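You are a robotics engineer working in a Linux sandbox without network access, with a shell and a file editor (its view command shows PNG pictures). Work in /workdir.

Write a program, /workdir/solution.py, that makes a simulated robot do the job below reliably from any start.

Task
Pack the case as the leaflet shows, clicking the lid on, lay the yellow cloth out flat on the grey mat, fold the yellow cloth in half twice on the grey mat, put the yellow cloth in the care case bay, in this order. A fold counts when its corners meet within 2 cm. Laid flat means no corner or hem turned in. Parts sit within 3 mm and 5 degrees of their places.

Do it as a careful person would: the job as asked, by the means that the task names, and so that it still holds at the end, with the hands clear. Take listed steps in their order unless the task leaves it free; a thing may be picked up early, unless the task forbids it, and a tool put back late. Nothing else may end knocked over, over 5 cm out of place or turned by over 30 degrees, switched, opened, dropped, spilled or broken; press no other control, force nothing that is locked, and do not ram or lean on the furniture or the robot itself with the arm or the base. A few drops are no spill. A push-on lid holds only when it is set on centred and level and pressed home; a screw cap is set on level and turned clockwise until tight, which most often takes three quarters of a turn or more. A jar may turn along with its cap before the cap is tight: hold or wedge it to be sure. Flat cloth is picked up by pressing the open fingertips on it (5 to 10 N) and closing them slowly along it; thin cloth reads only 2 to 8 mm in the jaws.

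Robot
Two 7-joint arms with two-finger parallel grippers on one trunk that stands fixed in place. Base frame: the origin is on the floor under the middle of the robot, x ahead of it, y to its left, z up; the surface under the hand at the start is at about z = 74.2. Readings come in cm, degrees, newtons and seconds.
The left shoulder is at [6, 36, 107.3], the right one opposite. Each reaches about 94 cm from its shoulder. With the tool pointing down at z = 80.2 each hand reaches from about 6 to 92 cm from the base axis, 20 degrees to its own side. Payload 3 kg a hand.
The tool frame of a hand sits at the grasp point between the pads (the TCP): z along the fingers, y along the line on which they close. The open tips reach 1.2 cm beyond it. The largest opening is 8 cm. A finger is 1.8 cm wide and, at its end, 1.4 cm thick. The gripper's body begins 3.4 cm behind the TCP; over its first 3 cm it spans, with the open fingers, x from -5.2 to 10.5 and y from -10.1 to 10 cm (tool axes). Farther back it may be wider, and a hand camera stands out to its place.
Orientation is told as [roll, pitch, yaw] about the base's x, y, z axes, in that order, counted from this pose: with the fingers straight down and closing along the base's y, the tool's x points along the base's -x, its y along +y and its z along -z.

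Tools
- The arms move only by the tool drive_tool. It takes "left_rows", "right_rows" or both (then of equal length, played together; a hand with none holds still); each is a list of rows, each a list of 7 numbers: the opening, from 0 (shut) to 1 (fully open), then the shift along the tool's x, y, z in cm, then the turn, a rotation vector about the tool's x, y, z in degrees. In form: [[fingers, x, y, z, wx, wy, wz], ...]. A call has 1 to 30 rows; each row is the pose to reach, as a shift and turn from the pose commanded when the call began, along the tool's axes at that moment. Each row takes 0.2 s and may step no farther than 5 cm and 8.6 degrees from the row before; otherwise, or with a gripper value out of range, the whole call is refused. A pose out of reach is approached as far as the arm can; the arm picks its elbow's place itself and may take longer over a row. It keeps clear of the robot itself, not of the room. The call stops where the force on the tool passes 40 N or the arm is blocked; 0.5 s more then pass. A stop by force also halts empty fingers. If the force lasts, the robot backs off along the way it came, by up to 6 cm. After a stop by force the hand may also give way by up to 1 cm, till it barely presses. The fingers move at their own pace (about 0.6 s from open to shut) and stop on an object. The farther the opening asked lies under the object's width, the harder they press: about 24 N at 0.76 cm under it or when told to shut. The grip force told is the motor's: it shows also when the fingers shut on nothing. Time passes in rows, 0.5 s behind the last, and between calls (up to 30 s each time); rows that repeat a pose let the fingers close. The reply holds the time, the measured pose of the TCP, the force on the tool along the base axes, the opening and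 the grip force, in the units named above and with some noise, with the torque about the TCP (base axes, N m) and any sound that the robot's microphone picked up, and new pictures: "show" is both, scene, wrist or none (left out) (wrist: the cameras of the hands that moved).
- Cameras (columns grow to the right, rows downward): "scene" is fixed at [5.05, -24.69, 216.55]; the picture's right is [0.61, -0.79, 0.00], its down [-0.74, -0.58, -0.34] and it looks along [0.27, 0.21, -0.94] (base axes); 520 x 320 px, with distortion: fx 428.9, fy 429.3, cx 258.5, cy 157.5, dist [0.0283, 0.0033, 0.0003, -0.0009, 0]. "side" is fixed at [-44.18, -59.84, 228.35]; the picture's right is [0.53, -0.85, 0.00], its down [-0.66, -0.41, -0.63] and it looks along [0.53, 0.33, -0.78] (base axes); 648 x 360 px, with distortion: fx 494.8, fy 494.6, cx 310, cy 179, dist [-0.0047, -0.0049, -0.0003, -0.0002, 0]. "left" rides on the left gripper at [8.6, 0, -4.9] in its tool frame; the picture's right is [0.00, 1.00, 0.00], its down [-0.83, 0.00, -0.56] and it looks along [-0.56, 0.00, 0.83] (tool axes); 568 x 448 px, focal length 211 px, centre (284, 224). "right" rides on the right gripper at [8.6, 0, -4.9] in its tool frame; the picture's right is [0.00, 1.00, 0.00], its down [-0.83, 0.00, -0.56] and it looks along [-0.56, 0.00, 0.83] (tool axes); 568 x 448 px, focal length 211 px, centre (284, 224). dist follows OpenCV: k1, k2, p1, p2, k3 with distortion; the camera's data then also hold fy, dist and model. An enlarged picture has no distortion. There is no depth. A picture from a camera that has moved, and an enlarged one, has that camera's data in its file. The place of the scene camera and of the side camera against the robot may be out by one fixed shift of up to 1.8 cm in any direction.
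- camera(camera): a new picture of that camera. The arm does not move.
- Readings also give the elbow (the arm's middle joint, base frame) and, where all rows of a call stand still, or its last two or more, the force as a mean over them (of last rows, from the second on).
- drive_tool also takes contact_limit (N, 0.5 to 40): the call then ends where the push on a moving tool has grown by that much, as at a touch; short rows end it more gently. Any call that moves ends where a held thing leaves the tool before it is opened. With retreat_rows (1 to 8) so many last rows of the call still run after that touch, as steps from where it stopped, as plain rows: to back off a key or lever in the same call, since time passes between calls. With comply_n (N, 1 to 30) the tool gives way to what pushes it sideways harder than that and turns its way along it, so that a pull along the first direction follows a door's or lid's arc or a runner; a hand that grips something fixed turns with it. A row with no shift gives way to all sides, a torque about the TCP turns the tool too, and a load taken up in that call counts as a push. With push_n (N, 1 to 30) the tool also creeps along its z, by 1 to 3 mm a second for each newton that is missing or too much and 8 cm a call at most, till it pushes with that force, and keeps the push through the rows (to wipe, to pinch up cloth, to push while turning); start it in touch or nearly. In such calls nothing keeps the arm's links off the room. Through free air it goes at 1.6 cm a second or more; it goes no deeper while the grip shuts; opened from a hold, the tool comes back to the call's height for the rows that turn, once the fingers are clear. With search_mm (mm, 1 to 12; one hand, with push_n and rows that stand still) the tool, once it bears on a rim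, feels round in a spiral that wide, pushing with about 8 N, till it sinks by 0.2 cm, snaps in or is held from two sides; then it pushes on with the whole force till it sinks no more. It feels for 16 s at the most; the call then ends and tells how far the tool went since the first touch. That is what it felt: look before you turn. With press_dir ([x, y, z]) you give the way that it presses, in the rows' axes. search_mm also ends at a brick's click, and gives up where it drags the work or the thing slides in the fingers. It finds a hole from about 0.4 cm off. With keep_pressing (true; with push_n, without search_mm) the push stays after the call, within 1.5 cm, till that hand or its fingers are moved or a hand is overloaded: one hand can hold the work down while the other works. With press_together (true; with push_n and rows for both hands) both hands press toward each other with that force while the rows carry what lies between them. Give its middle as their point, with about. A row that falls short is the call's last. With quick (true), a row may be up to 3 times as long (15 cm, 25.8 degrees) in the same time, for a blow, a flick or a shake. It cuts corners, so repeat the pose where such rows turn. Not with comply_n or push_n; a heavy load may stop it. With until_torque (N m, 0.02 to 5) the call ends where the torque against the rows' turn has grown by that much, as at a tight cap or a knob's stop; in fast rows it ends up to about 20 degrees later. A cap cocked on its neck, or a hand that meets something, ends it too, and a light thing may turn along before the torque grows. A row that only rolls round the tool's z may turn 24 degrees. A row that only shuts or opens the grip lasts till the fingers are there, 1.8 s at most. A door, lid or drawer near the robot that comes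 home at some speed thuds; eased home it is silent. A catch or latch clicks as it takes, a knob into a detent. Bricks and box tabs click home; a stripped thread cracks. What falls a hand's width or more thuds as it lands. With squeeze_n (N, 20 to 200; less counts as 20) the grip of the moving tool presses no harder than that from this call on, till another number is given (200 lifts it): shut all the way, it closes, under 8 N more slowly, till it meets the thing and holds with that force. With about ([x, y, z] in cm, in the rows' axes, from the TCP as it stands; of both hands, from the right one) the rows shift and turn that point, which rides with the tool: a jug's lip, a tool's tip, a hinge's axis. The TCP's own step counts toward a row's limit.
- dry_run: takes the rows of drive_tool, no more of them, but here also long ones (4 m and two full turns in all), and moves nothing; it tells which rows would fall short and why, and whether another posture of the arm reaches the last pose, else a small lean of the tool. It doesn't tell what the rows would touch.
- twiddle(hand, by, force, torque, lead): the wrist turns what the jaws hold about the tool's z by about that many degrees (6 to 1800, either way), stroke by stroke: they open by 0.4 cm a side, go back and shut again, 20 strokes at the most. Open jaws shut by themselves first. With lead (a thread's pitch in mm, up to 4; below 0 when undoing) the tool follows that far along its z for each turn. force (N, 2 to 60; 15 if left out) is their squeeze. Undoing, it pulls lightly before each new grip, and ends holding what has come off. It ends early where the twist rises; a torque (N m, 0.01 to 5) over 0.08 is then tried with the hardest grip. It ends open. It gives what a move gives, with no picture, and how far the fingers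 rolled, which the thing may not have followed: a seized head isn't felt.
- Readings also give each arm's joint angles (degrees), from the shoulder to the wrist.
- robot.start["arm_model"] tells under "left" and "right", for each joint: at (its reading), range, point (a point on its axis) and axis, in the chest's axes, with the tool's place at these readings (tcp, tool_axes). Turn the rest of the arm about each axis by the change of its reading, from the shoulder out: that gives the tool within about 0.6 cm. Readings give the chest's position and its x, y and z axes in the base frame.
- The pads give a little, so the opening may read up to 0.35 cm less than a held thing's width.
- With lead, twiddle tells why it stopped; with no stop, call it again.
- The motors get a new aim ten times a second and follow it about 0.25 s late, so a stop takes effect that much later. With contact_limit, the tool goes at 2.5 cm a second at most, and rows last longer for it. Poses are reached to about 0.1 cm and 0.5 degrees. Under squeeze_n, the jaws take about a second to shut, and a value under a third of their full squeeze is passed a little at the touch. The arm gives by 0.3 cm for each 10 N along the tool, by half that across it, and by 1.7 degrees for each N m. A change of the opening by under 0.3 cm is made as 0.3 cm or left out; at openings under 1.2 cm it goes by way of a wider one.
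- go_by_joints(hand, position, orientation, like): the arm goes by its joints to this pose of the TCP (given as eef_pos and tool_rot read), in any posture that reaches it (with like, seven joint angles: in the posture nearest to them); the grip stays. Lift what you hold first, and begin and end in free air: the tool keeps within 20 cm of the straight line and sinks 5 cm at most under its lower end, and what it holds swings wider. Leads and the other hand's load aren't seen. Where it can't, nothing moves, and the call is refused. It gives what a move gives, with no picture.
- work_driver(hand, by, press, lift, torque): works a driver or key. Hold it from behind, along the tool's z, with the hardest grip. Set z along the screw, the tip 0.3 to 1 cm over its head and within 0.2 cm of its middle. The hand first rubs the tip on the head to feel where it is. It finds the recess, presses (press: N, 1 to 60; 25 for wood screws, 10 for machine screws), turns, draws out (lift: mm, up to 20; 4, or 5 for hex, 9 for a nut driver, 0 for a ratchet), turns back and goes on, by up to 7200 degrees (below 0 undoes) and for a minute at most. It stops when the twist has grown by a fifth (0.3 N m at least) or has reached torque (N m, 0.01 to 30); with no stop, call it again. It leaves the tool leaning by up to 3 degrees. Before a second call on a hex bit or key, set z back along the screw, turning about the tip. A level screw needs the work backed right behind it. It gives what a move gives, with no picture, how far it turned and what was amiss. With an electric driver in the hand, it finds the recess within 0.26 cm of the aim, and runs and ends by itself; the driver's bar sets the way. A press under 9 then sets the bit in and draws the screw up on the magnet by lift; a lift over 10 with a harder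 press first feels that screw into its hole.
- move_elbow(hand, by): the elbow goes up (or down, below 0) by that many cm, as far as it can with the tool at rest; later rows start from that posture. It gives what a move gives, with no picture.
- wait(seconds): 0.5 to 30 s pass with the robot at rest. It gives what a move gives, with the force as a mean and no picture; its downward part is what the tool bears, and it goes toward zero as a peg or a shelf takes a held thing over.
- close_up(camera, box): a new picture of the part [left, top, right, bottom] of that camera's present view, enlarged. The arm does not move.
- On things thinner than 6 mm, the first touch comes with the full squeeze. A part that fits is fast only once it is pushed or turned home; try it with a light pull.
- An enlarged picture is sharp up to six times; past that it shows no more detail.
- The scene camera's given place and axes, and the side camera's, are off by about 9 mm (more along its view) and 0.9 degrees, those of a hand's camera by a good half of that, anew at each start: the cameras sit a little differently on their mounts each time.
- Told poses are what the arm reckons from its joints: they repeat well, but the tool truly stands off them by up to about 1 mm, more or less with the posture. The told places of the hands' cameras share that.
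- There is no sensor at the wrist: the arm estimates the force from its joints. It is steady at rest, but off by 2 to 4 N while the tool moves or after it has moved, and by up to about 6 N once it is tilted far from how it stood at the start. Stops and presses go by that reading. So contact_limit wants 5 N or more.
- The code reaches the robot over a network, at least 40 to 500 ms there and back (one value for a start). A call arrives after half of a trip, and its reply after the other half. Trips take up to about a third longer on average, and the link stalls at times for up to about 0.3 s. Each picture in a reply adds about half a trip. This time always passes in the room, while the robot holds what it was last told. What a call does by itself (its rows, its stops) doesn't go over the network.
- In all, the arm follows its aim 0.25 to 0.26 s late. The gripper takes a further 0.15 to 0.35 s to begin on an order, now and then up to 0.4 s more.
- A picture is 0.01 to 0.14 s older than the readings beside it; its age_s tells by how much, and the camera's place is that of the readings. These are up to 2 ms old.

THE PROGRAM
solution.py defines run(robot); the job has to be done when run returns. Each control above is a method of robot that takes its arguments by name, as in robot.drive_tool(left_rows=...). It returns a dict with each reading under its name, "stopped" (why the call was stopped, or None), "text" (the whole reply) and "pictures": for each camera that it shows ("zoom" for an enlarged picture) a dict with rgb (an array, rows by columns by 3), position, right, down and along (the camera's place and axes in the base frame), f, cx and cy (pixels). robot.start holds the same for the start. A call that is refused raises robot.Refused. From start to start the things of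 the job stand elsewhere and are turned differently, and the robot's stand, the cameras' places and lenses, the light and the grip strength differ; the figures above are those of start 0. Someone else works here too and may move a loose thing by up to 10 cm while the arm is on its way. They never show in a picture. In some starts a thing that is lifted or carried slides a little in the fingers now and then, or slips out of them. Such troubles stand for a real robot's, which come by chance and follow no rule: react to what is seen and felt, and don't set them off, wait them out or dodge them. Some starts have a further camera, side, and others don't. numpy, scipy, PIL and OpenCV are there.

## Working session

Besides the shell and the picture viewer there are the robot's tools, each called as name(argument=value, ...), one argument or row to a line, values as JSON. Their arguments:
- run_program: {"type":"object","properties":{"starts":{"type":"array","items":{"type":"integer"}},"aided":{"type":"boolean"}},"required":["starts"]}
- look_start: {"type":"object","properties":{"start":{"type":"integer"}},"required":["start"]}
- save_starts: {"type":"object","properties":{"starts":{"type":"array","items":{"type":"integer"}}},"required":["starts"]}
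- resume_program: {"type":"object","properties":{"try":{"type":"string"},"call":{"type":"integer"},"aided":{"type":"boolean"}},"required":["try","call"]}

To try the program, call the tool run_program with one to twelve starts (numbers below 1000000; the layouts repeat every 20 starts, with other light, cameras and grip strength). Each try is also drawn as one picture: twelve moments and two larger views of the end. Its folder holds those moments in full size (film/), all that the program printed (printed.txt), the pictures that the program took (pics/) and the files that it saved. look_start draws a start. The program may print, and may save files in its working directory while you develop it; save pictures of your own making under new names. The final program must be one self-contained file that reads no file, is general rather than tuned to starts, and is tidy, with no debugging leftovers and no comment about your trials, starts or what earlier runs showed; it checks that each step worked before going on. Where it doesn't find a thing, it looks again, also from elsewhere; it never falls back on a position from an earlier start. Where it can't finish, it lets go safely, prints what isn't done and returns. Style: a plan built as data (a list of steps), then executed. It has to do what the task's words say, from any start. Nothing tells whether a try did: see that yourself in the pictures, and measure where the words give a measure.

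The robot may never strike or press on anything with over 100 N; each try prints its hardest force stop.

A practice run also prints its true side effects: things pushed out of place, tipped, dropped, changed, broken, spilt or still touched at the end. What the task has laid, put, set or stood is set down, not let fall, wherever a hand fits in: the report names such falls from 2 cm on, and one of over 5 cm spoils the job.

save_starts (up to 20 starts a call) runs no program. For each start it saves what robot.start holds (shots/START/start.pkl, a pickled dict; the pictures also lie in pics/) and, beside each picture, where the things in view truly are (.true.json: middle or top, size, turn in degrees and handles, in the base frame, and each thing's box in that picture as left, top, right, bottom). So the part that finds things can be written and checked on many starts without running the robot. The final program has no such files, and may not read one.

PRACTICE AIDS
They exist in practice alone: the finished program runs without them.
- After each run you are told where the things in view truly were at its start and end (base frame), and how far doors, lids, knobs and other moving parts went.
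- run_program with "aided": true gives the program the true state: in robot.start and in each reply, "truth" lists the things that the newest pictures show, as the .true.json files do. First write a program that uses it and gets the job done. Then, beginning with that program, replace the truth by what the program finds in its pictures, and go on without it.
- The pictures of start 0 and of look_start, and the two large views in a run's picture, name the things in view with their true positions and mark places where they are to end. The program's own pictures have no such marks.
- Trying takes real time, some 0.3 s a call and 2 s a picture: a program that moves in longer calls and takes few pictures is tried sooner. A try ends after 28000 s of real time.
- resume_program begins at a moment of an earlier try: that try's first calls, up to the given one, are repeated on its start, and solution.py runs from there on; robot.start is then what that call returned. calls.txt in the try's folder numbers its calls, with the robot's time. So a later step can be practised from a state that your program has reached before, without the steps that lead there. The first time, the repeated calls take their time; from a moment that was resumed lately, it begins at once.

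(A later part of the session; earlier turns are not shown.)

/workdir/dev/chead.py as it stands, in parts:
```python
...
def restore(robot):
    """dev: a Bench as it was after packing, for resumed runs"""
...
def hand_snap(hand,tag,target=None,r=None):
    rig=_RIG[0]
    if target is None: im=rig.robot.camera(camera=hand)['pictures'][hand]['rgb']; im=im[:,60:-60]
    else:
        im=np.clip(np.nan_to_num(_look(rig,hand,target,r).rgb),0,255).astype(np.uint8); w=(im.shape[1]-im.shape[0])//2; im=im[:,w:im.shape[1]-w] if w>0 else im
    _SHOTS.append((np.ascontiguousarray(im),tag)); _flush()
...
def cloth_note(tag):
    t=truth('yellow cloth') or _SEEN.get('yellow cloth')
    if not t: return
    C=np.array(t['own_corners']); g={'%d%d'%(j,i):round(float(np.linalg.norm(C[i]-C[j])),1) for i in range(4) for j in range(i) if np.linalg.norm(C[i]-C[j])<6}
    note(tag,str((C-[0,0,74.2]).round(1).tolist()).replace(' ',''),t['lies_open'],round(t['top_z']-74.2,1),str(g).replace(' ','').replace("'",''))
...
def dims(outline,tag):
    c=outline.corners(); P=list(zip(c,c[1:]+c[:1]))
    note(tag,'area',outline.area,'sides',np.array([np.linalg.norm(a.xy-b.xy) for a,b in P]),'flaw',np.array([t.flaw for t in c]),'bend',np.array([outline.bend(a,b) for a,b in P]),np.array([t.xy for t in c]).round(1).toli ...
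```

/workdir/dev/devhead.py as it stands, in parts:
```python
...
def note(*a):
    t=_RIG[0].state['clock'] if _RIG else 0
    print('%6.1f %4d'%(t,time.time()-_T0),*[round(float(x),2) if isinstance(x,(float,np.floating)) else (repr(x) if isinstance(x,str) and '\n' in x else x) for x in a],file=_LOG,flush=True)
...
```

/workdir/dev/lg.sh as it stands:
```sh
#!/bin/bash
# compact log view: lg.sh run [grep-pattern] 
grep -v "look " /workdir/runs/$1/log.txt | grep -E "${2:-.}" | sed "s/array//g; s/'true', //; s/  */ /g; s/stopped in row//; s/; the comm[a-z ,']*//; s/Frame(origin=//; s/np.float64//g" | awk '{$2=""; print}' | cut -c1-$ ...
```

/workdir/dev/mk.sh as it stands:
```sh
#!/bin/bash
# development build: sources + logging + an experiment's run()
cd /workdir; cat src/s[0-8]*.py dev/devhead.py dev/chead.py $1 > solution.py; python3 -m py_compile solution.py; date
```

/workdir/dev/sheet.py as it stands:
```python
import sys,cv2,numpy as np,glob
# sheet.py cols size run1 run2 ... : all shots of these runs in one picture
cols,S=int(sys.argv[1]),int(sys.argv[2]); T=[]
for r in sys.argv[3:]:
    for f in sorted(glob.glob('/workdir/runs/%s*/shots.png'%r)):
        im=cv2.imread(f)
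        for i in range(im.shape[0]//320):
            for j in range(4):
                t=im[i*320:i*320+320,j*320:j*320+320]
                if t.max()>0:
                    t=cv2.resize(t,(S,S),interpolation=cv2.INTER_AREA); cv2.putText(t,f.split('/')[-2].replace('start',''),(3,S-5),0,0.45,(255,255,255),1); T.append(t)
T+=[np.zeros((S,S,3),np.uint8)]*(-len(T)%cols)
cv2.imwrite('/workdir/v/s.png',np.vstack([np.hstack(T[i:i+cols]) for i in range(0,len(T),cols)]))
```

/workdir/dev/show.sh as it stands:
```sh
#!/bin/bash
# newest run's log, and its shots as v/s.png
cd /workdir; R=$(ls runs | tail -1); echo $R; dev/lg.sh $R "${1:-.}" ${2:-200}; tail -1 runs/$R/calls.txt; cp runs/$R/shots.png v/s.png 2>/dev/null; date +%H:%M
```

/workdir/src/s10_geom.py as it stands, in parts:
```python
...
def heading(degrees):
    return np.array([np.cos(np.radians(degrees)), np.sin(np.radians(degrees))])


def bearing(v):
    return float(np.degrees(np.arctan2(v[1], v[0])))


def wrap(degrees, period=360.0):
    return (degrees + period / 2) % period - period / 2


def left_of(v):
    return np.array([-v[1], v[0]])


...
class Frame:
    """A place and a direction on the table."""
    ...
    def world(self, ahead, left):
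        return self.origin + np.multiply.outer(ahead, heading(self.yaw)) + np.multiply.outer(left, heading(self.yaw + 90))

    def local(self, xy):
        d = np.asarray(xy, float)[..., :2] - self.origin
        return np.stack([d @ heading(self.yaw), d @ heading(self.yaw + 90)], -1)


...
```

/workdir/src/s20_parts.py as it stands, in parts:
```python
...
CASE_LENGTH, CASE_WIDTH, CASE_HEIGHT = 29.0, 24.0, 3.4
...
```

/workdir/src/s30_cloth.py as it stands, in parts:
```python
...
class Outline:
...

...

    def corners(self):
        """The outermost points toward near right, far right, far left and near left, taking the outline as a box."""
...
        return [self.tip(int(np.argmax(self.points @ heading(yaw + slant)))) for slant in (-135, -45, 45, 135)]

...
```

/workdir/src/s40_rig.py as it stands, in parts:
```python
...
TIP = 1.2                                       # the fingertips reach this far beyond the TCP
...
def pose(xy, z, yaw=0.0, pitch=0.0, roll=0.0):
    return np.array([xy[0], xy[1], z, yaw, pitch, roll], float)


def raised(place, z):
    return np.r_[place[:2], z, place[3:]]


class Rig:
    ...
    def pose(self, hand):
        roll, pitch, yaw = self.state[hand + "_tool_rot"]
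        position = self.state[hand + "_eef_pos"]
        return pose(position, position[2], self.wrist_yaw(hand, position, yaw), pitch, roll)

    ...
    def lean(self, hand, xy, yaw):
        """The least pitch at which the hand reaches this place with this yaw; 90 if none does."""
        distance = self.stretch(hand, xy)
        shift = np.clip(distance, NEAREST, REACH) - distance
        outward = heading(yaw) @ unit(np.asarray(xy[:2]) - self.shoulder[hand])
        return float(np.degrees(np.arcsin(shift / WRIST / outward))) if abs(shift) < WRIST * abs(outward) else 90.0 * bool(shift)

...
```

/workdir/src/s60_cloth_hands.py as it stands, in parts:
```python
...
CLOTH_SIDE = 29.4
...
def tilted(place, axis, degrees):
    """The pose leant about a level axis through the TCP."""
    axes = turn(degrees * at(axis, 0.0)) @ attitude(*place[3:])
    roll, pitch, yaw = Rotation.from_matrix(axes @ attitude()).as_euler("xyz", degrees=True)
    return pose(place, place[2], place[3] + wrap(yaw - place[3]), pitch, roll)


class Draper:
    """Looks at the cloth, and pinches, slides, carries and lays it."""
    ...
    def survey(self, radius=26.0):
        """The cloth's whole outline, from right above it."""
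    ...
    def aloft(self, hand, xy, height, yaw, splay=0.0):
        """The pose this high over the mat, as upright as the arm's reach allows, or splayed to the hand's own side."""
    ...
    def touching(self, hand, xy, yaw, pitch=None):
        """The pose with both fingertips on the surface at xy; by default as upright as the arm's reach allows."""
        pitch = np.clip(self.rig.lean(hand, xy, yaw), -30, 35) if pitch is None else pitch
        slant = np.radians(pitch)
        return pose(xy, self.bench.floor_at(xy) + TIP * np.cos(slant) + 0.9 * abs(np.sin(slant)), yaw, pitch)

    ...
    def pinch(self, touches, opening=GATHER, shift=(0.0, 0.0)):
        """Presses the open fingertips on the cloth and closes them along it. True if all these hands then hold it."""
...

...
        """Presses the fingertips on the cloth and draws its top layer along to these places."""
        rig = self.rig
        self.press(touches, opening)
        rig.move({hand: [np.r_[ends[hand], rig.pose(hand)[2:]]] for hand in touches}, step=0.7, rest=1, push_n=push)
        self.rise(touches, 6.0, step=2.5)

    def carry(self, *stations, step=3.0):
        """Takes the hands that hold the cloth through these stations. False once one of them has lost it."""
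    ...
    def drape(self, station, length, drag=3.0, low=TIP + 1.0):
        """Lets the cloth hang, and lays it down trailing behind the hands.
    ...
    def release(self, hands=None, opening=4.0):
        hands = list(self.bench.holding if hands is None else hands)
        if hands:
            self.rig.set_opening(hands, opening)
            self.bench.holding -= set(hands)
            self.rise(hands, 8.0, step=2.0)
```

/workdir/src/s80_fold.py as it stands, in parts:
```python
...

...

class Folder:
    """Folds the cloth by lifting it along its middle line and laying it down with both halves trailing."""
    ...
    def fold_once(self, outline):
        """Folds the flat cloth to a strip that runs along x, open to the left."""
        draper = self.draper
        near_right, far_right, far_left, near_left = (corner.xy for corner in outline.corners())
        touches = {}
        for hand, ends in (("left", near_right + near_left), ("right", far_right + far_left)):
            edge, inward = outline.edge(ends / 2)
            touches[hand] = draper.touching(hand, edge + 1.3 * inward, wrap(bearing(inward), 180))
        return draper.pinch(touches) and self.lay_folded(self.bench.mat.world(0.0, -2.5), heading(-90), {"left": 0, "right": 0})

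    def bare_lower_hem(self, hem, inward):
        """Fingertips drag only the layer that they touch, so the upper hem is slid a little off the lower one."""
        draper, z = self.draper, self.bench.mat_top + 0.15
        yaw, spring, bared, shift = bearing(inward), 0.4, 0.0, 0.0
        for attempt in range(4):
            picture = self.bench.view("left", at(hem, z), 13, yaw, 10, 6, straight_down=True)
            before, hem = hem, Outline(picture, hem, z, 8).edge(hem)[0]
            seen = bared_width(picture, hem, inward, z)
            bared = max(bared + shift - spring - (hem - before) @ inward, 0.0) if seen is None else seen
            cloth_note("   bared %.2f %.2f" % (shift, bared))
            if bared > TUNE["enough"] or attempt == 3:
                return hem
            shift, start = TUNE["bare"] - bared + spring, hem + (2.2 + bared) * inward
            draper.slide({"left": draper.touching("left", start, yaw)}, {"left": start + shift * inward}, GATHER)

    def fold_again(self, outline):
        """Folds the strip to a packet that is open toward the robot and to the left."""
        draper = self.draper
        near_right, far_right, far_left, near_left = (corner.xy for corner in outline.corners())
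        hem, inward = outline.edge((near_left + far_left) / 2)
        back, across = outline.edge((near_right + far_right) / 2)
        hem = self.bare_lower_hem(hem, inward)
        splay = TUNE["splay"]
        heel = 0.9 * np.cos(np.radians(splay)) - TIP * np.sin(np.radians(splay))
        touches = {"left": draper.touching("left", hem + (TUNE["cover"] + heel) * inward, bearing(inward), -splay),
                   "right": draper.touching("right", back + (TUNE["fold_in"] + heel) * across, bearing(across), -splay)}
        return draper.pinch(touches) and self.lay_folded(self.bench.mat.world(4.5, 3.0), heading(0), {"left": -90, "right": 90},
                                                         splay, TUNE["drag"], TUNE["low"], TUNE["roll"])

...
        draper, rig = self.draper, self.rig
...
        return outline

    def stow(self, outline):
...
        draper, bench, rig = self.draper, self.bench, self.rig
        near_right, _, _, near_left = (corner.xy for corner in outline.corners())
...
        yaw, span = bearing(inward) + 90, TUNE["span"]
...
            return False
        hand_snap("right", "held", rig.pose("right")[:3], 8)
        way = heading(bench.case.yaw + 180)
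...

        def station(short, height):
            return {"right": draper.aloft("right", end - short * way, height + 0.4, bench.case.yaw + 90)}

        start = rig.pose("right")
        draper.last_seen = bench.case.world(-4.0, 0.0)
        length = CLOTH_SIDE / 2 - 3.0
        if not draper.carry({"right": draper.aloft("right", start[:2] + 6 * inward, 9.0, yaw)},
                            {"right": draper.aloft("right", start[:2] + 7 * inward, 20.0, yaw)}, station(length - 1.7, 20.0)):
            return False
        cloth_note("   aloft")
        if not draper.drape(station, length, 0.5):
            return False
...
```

resume_program(
  try="039_start0",
  call=279,
  aided=true,
)

```text
start 0: the program ran to its end; ended at 611 s after 26 calls; force stops 0; side effects: none; picture: runs/049_start0/film.png
truly, at the start (base frame, cm): polish bottle middle [37.8, 37.2, 78.4], turned -79.0 degrees; wax tin middle [44.9, 41.0, 75.8], turned 169.0 degrees; rouge stick middle [46.4, 23.5, 77.0], turned -100.0 degrees; wax brush middle [54.3, 19.7, 77.8], turned 28.0 degrees; red lid middle [35.2, 18.0, 74.6], turned -126.0 degrees; yellow cloth middle [58.6, 31.5, 75.8], its own corners [[55.6, 42.4, 74.1], [55.5, 33.3, 74.1], [69.1, 23.7, 74.1], [48.5, 27.6, 74.1]], 30% lying open; grey mat top [51.0, -3.5, 74.2], turned -90.0 degrees; care case bay top [44.1, -36.0, 74.6], turned -90.0 degrees; pine care case middle [48.0, -36.0, 75.7], turned -90.0 degrees; leaflet middle [79.4, -28.9, 87.3], turned -107.0 degrees
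truly, at the end (base frame, cm): polish bottle middle [58.0, -27.4, 78.9], turned -80.0 degrees; wax tin middle [58.1, -33.9, 76.4], turned -42.0 degrees; rouge stick middle [58.0, -40.1, 77.6], turned -100.0 degrees; wax brush middle [58.0, -44.9, 78.4], turned -22.0 degrees; red lid middle [58.1, -33.9, 77.9], turned -126.0 degrees; yellow cloth middle [49.5, -3.7, 75.3], its own corners [[55.8, 2.7, 74.8], [56.7, 2.3, 74.5], [56.8, 2.2, 74.7], [54.9, 2.0, 74.3]], 25% lying open; grey mat top [51.0, -3.5, 74.2], turned -90.0 degrees; care case bay top [44.1, -36.0, 74.6], turned -90.0 degrees; leaflet middle [79.4, -28.9, 87.3], turned -107.0 degrees
```

resume_program(
  try="043_start0",
  call=336,
  aided=true,
)

```text
start 0: the program ran to its end; ended at 684 s after 17 calls; force stops 0; side effects: none; picture: runs/050_start0/film.png
truly, at the start (base frame, cm): polish bottle middle [37.8, 37.2, 78.4], turned -79.0 degrees; wax tin middle [44.9, 41.0, 75.8], turned 169.0 degrees; rouge stick middle [46.4, 23.5, 77.0], turned -100.0 degrees; wax brush middle [54.3, 19.7, 77.8], turned 28.0 degrees; red lid middle [35.2, 18.0, 74.6], turned -126.0 degrees; yellow cloth middle [58.6, 31.5, 75.8], its own corners [[55.6, 42.4, 74.1], [55.5, 33.3, 74.1], [69.1, 23.7, 74.1], [48.5, 27.6, 74.1]], 30% lying open; grey mat top [51.0, -3.5, 74.2], turned -90.0 degrees; care case bay top [44.1, -36.0, 74.6], turned -90.0 degrees; pine care case middle [48.0, -36.0, 75.7], turned -90.0 degrees; leaflet middle [79.4, -28.9, 87.3], turned -107.0 degrees
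truly, at the end (base frame, cm): polish bottle middle [58.0, -27.4, 78.9], turned -80.0 degrees; wax tin middle [58.1, -33.9, 76.4], turned -42.0 degrees; rouge stick middle [58.0, -40.1, 77.6], turned -100.0 degrees; wax brush middle [58.0, -44.9, 78.4], turned -22.0 degrees; red lid middle [58.1, -33.9, 77.9], turned -126.0 degrees; yellow cloth middle [49.7, -3.1, 74.8], its own corners [[55.7, 3.4, 74.4], [56.4, 3.5, 74.4], [55.3, 4.0, 74.5], [55.2, 2.6, 74.3]], 25% lying open; grey mat top [51.0, -3.5, 74.2], turned -90.0 degrees; care case bay top [44.1, -36.0, 74.6], turned -90.0 degrees; leaflet middle [79.4, -28.9, 87.3], turned -107.0 degrees
```

```bash
cd /workdir && for r in 048 049 050; do dev/lg.sh ${r}_start0 . 150 | grep -v -e area -e press -e restored; done; python3 dev/sheet.py 5 256 048 049 050
```

```text
0.0  variant 0
662.7  packet [[56.7,5.2,0.4],[57.2,4.3,0.2],[56.2,4.6,0.6],[55.7,3.1,0.1]] 0.27 2.1 {01:1.0,02:0.8,12:1.1,03:2.3,13:1.9,23:1.7}
672.7  0.8 z0.02 [[56.8,4.8,0.5],[57.2,4.3,0.4],[56.2,4.6,0.7],[55.7,3.1,0.1]] 0.27 2.1 {01:0.6,02:0.7,12:1.1,03:2.1,13:1.9,23:1.7}
674.2  1.6 z0.00 [[56.7,3.8,0.6],[57.3,3.7,0.7],[56.2,3.8,0.8],[55.7,3.1,0.1]] 0.27 2.1 {01:0.6,02:0.5,12:1.1,03:1.3,13:1.8,23:1.1}
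675.5  2.4 z0.01 [[56.7,3.2,0.1],[57.1,3.1,0.3],[56.1,3.1,0.8],[55.6,2.9,0.0]] 0.25 2.1 {01:0.5,02:0.9,12:1.1,03:1.1,13:1.5,23:1.0}
677.0  3.2 z0.02 [[56.9,2.2,0.1],[57.2,2.0,0.1],[56.3,2.2,0.7],[55.7,1.9,0.0]] 0.25 2.1 {01:0.4,02:0.8,12:1.1,03:1.2,13:1.5,23:1.0}
679.0  up [[56.9,2.7,0.7],[57.4,2.2,0.7],[56.5,2.5,0.8],[55.7,2.2,0.1]] 0.26 2.1 {01:0.7,02:0.5,12:1.0,03:1.4,13:1.8,23:1.1}
691.1  0.8 z0.00 [[56.8,2.6,0.9],[57.0,2.2,0.8],[56.4,2.4,1.1],[55.7,2.1,0.2]] 0.26 2.1 {01:0.5,02:0.5,12:0.7,03:1.4,13:1.4,23:1.2}
692.6  1.6 z0.01 [[56.2,2.7,0.7],[56.2,2.2,0.6],[56.1,2.4,1.9],[55.7,2.2,0.2]] 0.26 2.1 {01:0.5,02:1.2,12:1.3,03:0.9,13:0.6,23:1.8}
694.1  2.4 z0.00 [[55.3,2.6,0.7],[55.3,2.1,0.6],[55.3,2.2,2.1],[55.2,2.1,0.2]] 0.25 2.3 {01:0.5,02:1.5,12:1.5,03:0.7,13:0.4,23:1.9}
695.4  3.2 z0.01 [[54.5,2.8,0.6],[54.5,2.1,0.6],[54.5,2.4,2.1],[54.4,2.2,0.5]] 0.25 2.5 {01:0.7,02:1.6,12:1.5,03:0.6,13:0.2,23:1.6}
697.4  up [[55.7,2.8,0.2],[56.0,2.2,0.1],[55.5,2.5,0.8],[54.8,2.2,0.2]] 0.26 2.1 {01:0.7,02:0.7,12:0.9,03:1.1,13:1.2,23:1.0}
699.9  packet [[55.7,2.8,0.2],[56.0,2.2,0.1],[55.5,2.5,0.8],[54.8,2.2,0.2]] 0.26 2.1 {01:0.7,02:0.7,12:0.9,03:1.1,13:1.2,23:1.0}
0.0  variant 1
573.7  packet [[56.1,4.7,0.6],[56.5,2.0,0.1],[58.5,3.1,0.2],[54.8,3.2,0.2]] 0.26 3.5 {01:2.8,02:2.9,12:2.3,03:2.0,13:2.1,23:3.7}
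584.0  0.8 z-0.02 [[56.1,4.4,0.6],[56.5,2.0,0.0],[58.5,3.1,0.2],[54.8,3.2,0.2]] 0.26 3.5 {01:2.5,02:2.8,12:2.3,03:1.8,13:2.1,23:3.7}
585.5  1.6 z-0.01 [[56.1,3.5,0.6],[56.5,1.8,0.0],[58.5,2.9,0.5],[54.9,3.2,0.0]] 0.25 3.4 {01:1.8,02:2.5,12:2.3,03:1.4,13:2.1,23:3.6}
586.8  2.4 z-0.01 [[56.2,2.6,0.6],[56.6,0.9,0.0],[58.5,2.0,0.5],[54.9,2.3,0.0]] 0.25 3.1 {01:1.8,02:2.4,12:2.3,03:1.5,13:2.2,23:3.6}
588.1  3.2 z-0.01 [[56.2,2.1,0.6],[56.5,0.4,0.0],[58.5,1.5,0.4],[54.8,1.8,0.0]] 0.24 3.3 {01:1.8,02:2.4,12:2.3,03:1.6,13:2.2,23:3.7}
590.0  up [[56.2,2.4,1.1],[56.9,1.5,0.0],[58.4,1.7,1.1],[54.9,2.0,0.2]] 0.25 3.3 {01:1.6,02:2.3,12:1.9,03:1.6,13:2.1,23:3.6}
602.3  0.8 z0.01 [[56.2,2.3,1.1],[56.9,1.5,0.0],[58.4,1.7,1.1],[54.9,2.0,0.2]] 0.25 3.3 {01:1.5,02:2.3,12:1.9,03:1.6,13:2.1,23:3.6}
603.8  1.6 z0.00 [[56.1,2.5,1.0],[57.0,1.9,0.3],[57.3,1.7,1.1],[54.9,2.0,0.1]] 0.25 3.4 {01:1.3,02:1.4,12:0.9,03:1.6,13:2.1,23:2.6}
605.0  2.4 z0.01 [[56.1,2.5,1.0],[56.5,2.0,0.8],[56.6,1.8,1.1],[54.9,2.0,0.1]] 0.24 3.5 {01:0.7,02:0.9,12:0.4,03:1.6,13:1.7,23:2.0}
606.5  3.2 z-0.01 [[55.7,2.5,1.0],[55.8,2.0,0.9],[55.8,1.7,1.1],[54.9,2.0,0.2]] 0.24 3.7 {01:0.5,02:0.8,12:0.4,03:1.2,13:1.1,23:1.3}
608.5  up [[55.8,2.7,0.6],[56.7,2.3,0.3],[56.8,2.2,0.5],[54.9,2.0,0.1]] 0.25 3.2 {01:1.0,02:1.1,12:0.2,03:1.2,13:1.8,23:2.0}
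611.0  packet [[55.8,2.7,0.6],[56.7,2.3,0.3],[56.8,2.2,0.5],[54.9,2.0,0.1]] 0.25 3.2 {01:1.0,02:1.1,12:0.2,03:1.2,13:1.8,23:2.0}
0.0  variant 2
662.7  packet [[56.7,5.2,0.4],[57.2,4.3,0.2],[56.2,4.6,0.6],[55.7,3.1,0.1]] 0.27 2.1 {01:1.0,02:0.8,12:1.1,03:2.3,13:1.9,23:1.7}
671.5  0.7 z0.00 [[56.5,4.9,0.4],[57.0,4.2,0.2],[56.2,4.6,0.8],[55.7,3.1,0.1]] 0.27 2.1 {01:0.9,02:0.6,12:1.1,03:2.0,13:1.7,23:1.7}
673.0  1.5 z0.01 [[56.0,4.3,0.4],[56.5,3.6,0.2],[56.0,4.3,1.0],[55.7,3.1,0.1]] 0.27 2.1 {01:0.9,02:0.6,12:1.2,03:1.3,13:0.9,23:1.5}
674.5  2.2 z-0.01 [[55.4,3.6,0.4],[55.9,2.9,0.2],[55.4,3.6,0.9],[55.7,3.1,0.1]] 0.26 2.1 {01:0.9,02:0.5,12:1.1,03:0.7,13:0.3,23:1.0}
675.8  2.9 z0.03 [[54.9,3.1,0.4],[55.4,2.4,0.2],[54.8,3.1,0.9],[55.3,2.8,0.0]] 0.26 2.5 {01:0.9,02:0.5,12:1.2,03:0.6,13:0.5,23:1.1}
677.0  3.7 z0.03 [[54.4,2.7,0.4],[54.9,2.0,0.2],[54.3,2.6,0.8],[54.9,2.4,0.0]] 0.25 2.9 {01:0.9,02:0.4,12:1.0,03:0.7,13:0.4,23:1.0}
678.3  4.4 z-0.01 [[53.9,2.2,0.4],[54.4,1.4,0.2],[53.7,2.1,0.8],[54.4,1.8,0.1]] 0.24 3.3 {01:1.0,02:0.5,12:1.2,03:0.7,13:0.4,23:1.0}
680.3  up [[55.7,3.4,0.2],[56.4,3.5,0.2],[55.3,4.0,0.3],[55.2,2.6,0.1]] 0.25 2.1 {01:0.7,02:0.7,12:1.2,03:0.9,13:1.5,23:1.4}
683.2  packet [[55.7,3.4,0.2],[56.4,3.5,0.2],[55.3,4.0,0.3],[55.2,2.6,0.1]] 0.25 2.1 {01:0.7,02:0.7,12:1.2,03:0.9,13:1.5,23:1.4}
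```

View /workdir/v/s.png

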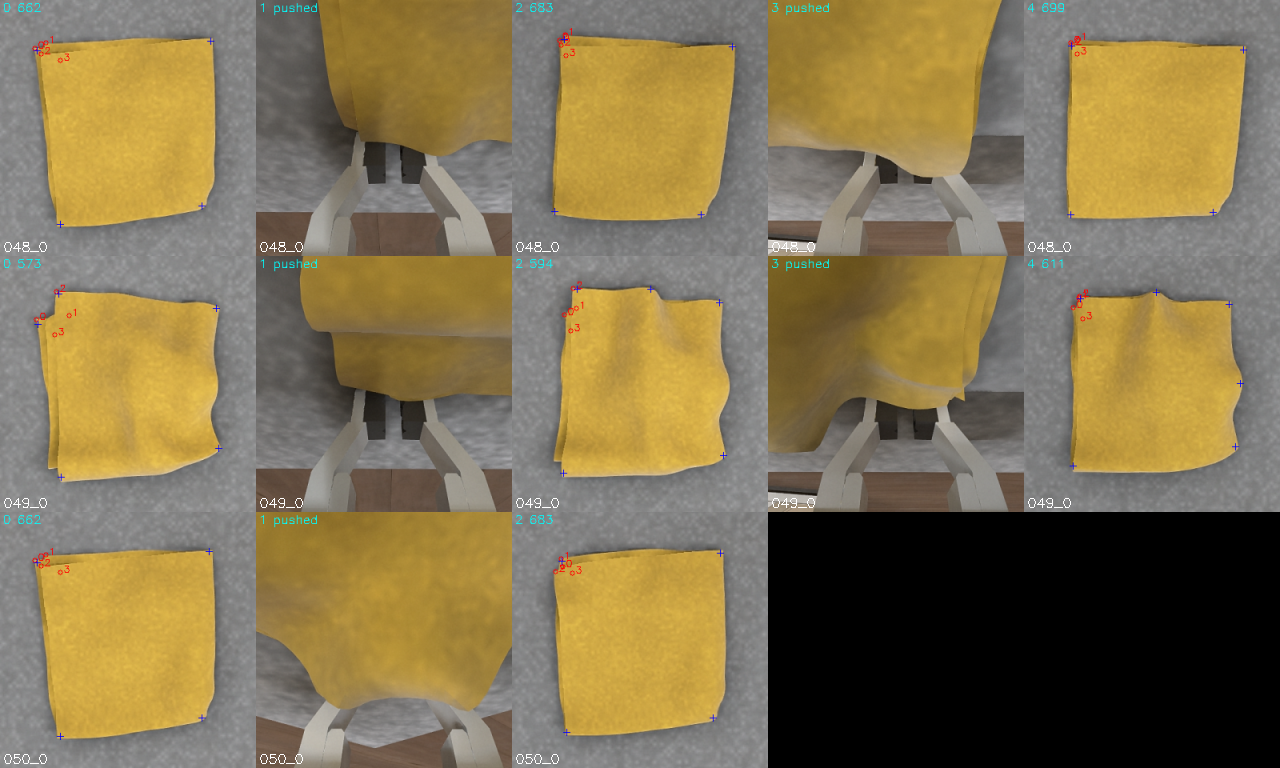

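```bash
cd /workdir && rm -f dev/variant && python3 - <<'E'
p='/workdir/src/s80_fold.py'; s=open(p).read()
s=s.replace('TUNE = dict(bare=0.95, cover=0.35, fold_in=0.5, splay=16.0, drag=3.5, roll=0.0, low=TIP + 1.2, nose=0.35, span=4.7, tow=1.0)',
 'TUNE = dict(bare=1.55, enough=1.05, cover=0.5, fold_in=0.5, splay=13.0, drag=3.5, roll=0.0, low=TIP + 1.2, span=5.5, tow=1.0, tip=3.0, pushes=(3.5, 2.2))')
s=s.replace('bared > 0.6 or','bared > TUNE["enough"] or').replace('self.bench.mat.world(0.0, -4.5)','self.bench.mat.world(0.0, -2.5)')
s=s.replace('self.bench.mat.world(-6.0, 1.2), heading(180)','self.bench.mat.world(4.5, 3.0), heading(0)').replace('with its back to the robot','that is open toward the robot and to the left')
a=s.index('    def stow')
s=s[:a]+'''    def square_up(self, outline, depth):
        """Pushes the packet's two open sides, near their corner, with a fingertip on the ground. That brings the layers flush."""
        draper, rig = self.draper, self.rig
        for side in (1, 0):
            box = outline.box()
            corner = outline.corners()[3].xy
            near = box.local(outline.points[np.linalg.norm(outline.points - corner, axis=1) < 5.0])
            ahead, left = near[:, 0].min(), near[:, 1].max()
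            start = box.world(ahead + 3.0, left + 1.9) if side else box.world(ahead - 1.4, left - 2.8)
            end = start + (depth + 0.5) * heading(box.yaw - 90 * side)
            pitch = max((np.clip(rig.lean("right", xy, box.yaw), -30, 35) for xy in (start, end)), key=abs)
            draper.slide({"right": draper.touching("right", start, box.yaw, pitch)}, {"right": end}, 0.0 if side else 1.3, 3)
            cloth_note("   squared")
            outline = draper.survey(14)
        return outline

    def stow(self, outline):
        """Takes the packet by its open end and lays it into the bay, the same way up."""
        draper, bench, rig = self.draper, self.bench, self.rig
        near_right, _, _, near_left = (corner.xy for corner in outline.corners())
        edge, inward = outline.edge((near_right + near_left) / 2)
        yaw, span = bearing(inward) + 90, TUNE["span"]
        touch = tilted(draper.touching("right", edge + (span / 2 - 0.5) * inward, yaw), left_of(inward), -TUNE["tip"])
        if not draper.pinch({"right": raised(touch, touch[2] + 0.2)}, span, inward / 2):
            return False
        hand_snap("right", "held", rig.pose("right")[:3], 8)
        way = heading(bench.case.yaw + 180)
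        end = bench.case.world(-CASE_LENGTH / 2 + 7.5, -1.5)

        def station(short, height):
            return {"right": draper.aloft("right", end - short * way, height + 0.4, bench.case.yaw + 90)}

        start = rig.pose("right")
        draper.last_seen = bench.case.world(-4.0, 0.0)
        length = CLOTH_SIDE / 2 - 3.0
        if not draper.carry({"right": draper.aloft("right", start[:2] + 6 * inward, 9.0, yaw)},
                            {"right": draper.aloft("right", start[:2] + 7 * inward, 20.0, yaw)}, station(length - 1.7, 20.0)):
            return False
        cloth_note("   aloft")
        if not draper.drape(station, length, 0.5):
            return False
        cloth_note("   laid")
        hand_snap("right", "laid", rig.pose("right")[:3], 8)
        draper.release(opening=4.0)
        return True

'''
open(p,'w').write(s)
p='/workdir/src/s60_cloth_hands.py'; s=open(p).read()
s=s.replace('def slide(self, touches, ends, opening=0.0):','def slide(self, touches, ends, opening=0.0, push=5):').replace('step=0.7, rest=1, push_n=5)','step=0.7, rest=1, push_n=push)')
open(p,'w').write(s)
p='/workdir/src/s30_cloth.py'; s=open(p).read()
s=s.replace('''    def corners(self):
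        """The outermost points toward near right, far right, far left and near left, taking the outline as a box."""
        yaw = wrap(cv2.minAreaRect(self.points.astype(np.float32))[2], 90.0)
''','''    def box(self):
        """The middle and the direction of the smallest rectangle around the outline."""
        middle, _, yaw = cv2.minAreaRect(self.points.astype(np.float32))
        return Frame(np.array(middle), wrap(yaw, 90.0))

    def corners(self):
        """The outermost points toward near right, far right, far left and near left, taking the outline as a box."""
        yaw = self.box().yaw
''')
open(p,'w').write(s)
E
cat > dev/c2.py <<'E'
TRY='009_start0'
def run(robot):
    bench=restore(robot); dr=Draper(bench); f=Folder(dr); dr.last_seen=bench.mat.origin
    note(tilted(pose((0,0),0,90),left_of(np.array([1.,0])),-3))
    o=dr.survey(20); dims(o,'strip')
    if not f.fold_again(o): return
    o=dr.survey(14); dims(o,'packet')
    for d in TUNE['pushes']: o=f.square_up(o,d)
    if not f.stow(o): return
    o=dr.survey(14); dims(o,'stowed')
    o=f.square_up(o,2.5); dims(o,'end')
E
dev/mk.sh dev/c2.py
```

```text
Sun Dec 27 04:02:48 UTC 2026
```

resume_program(
  try="036_start0",
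  call=247,
  aided=true,
)

```text
start 0: the program ran to its end; ended at 688 s after 102 calls; force stops 4, the hardest at 57 N; side effects: none; picture: runs/051_start0/film.png
truly, at the start (base frame, cm): polish bottle middle [37.8, 37.2, 78.4], turned -79.0 degrees; wax tin middle [44.9, 41.0, 75.8], turned 169.0 degrees; rouge stick middle [46.4, 23.5, 77.0], turned -100.0 degrees; wax brush middle [54.3, 19.7, 77.8], turned 28.0 degrees; red lid middle [35.2, 18.0, 74.6], turned -126.0 degrees; yellow cloth middle [58.6, 31.5, 75.8], its own corners [[55.6, 42.4, 74.1], [55.5, 33.3, 74.1], [69.1, 23.7, 74.1], [48.5, 27.6, 74.1]], 30% lying open; grey mat top [51.0, -3.5, 74.2], turned -90.0 degrees; care case bay top [44.1, -36.0, 74.6], turned -90.0 degrees; pine care case middle [48.0, -36.0, 75.7], turned -90.0 degrees; leaflet middle [79.4, -28.9, 87.3], turned -107.0 degrees
truly, at the end (base frame, cm): polish bottle middle [58.8, -27.4, 78.9], turned -80.0 degrees; wax tin middle [58.8, -33.9, 76.4], turned -43.0 degrees; rouge stick middle [58.7, -40.1, 77.6], turned -101.0 degrees; wax brush middle [58.6, -44.9, 78.4], turned -22.0 degrees; red lid middle [58.8, -33.9, 77.9], turned -127.0 degrees; yellow cloth middle [43.7, -35.4, 76.0], its own corners [[37.1, -35.9, 74.7], [37.4, -34.9, 74.6], [40.9, -35.6, 74.7], [36.9, -31.6, 75.1]], 22% lying open; grey mat top [51.0, -3.5, 74.2], turned -90.0 degrees; care case bay top [44.8, -35.8, 74.6], turned -91.0 degrees; pine care case middle [48.8, -35.8, 75.7], turned -91.0 degrees; leaflet middle [79.4, -28.9, 87.3], turned -107.0 degrees
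```

```bash
cd /workdir && dev/show.sh . 150 | grep -v -e press -e area
```

```text
051_start0
504.6  restored 009_start0 ([50.92, -3.45]), yaw=0.0)
504.6  [ 0. 0. 0. 90. 0. -3.]
506.2  strip [[36.1,4.7,0.1],[65.4,4.6,0.1],[65.9,5.1,0.2],[36.4,4.5,0.3]] 0.53 1.2 {12:0.7,03:0.4}
515.6  line 1.36 0.47
515.6  bared 0.00 0.00 [[36.1,4.7,0.1],[65.4,4.6,0.1],[65.9,5.1,0.2],[36.4,4.5,0.3]] 0.53 1.2 {12:0.7,03:0.4}
525.5  line 5.88 1.37
525.5  bared 1.95 1.37 [[36.0,4.7,0.1],[65.4,4.6,0.1],[65.3,4.7,0.2],[37.0,3.7,0.4]] 0.51 1.5 {12:0.2,03:1.4}
544.5  pinch [('left', 0.4), ('right', 0.43)]
544.5  pinched [[38.0,5.1,0.1],[63.4,5.3,0.1],[63.5,5.1,0.1],[38.6,3.3,0.4]] 0.44 3.4 {12:0.2,03:1.9}
550.5  hung [[39.4,5.7,3.8],[39.3,6.7,3.9],[41.1,5.6,4.3],[38.4,4.2,4.5]] 0.1 19.1 {01:1.0,02:1.8,12:2.1,03:1.9,13:2.7,23:3.0}
550.5  [(0.4, ([ 1.5, -1. , -1.1])), (0.47, ([-0.3, 1.6, -0.2]))]
557.2  laid [[42.8,6.6,0.1],[43.2,6.8,0.1],[44.1,5.5,0.1],[42.7,5.2,0.4]] 0.23 3.5 {01:0.4,02:1.7,12:1.6,03:1.4,13:1.7,23:1.5}
568.5  packet [[42.8,6.8,0.1],[43.1,6.9,0.1],[44.1,5.5,0.1],[42.6,5.5,0.4]] 0.25 2.6 {01:0.3,02:1.8,12:1.7,03:1.3,13:1.5,23:1.5}
579.0  squared [[42.5,3.9,0.1],[42.8,3.6,0.1],[43.9,3.2,0.1],[42.3,2.7,0.7]] 0.24 3.1 {01:0.4,02:1.6,12:1.2,03:1.4,13:1.2,23:1.8}
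590.1  STOP 3 (right hand): the force on the tool passed its limit at 40 N (the readings are from after the None
591.4  squared [[42.4,3.9,0.1],[42.8,3.6,0.1],[43.9,3.2,0.1],[42.2,2.8,0.8]] 0.24 3.2 {01:0.5,02:1.7,12:1.2,03:1.3,13:1.2,23:1.9}
604.7  squared [[42.4,2.1,0.1],[42.9,2.1,0.1],[44.0,2.0,0.1],[42.5,1.4,0.5]] 0.22 4.0 {01:0.5,02:1.6,12:1.1,03:0.8,13:0.9,23:1.7}
616.0  STOP 3 (right hand): the force on the tool passed its limit at 40 N (the readings are from after the None
617.3  squared [[42.5,2.3,0.1],[42.8,2.1,0.1],[44.0,2.0,0.1],[42.7,1.5,0.5]] 0.22 3.9 {01:0.4,02:1.5,12:1.2,03:0.9,13:0.7,23:1.4}
634.8  pinch [('right', 0.36)]
634.8  pinched [[44.2,-1.5,1.6],[45.1,-2.4,1.0],[45.6,-1.3,0.1],[44.4,-0.2,3.3]] 0.19 5.5 {01:1.4,02:2.1,12:1.5,03:2.1,13:3.3,23:3.6}
643.4  aloft [[46.5,-37.4,21.7],[48.2,-37.7,19.7],[48.7,-36.6,16.3],[46.0,-34.9,22.6]] 0.13 23.5 {01:2.6,02:5.9,12:3.6,03:2.7,13:4.6}
646.5  hung [[46.5,-37.4,17.0],[48.2,-37.6,15.0],[48.7,-36.6,11.6],[45.9,-34.9,17.9]] 0.13 18.7 {01:2.6,02:5.9,12:3.6,03:2.7,13:4.6}
646.5  [(0.36, ([ 1.5, 0.4, -0.6]))]
652.8  laid [[36.5,-36.6,2.9],[37.8,-36.7,1.4],[39.8,-36.6,0.4],[36.5,-34.2,3.6]] 0.17 5.7 {01:2.0,02:4.1,12:2.2,03:2.5,13:3.6,23:5.2}
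660.0  stowed [[37.1,-36.5,0.6],[36.7,-35.3,0.5],[40.0,-35.9,0.5],[35.9,-31.8,1.1]] 0.21 4.3 {01:1.3,02:3.0,12:3.4,03:4.9,13:3.6,23:5.8}
669.6  STOP 4 (right hand): the force on the tool passed its limit at 40 N (the readings are from after the None
671.3  squared [[36.2,-36.2,0.6],[36.7,-35.3,0.5],[40.1,-35.9,0.5],[35.7,-32.2,6.5]] 0.21 6.5 {01:1.0,02:3.9,12:3.5}
679.2  STOP 4 (right hand): the force on the tool passed its limit at 57 N (the readings are from after the None
685.3  squared [[37.1,-35.9,0.5],[37.4,-34.9,0.4],[40.9,-35.6,0.5],[36.9,-31.6,0.9]] 0.22 4.3 {01:1.0,02:3.8,12:3.6,03:4.3,13:3.4,23:5.7}
687.6  end [[37.1,-35.9,0.5],[37.4,-34.9,0.4],[40.9,-35.6,0.5],[36.9,-31.6,0.9]] 0.22 4.3 {01:1.0,02:3.8,12:3.6,03:4.3,13:3.4,23:5.7}
349 687.8 s close_up
04:10
```

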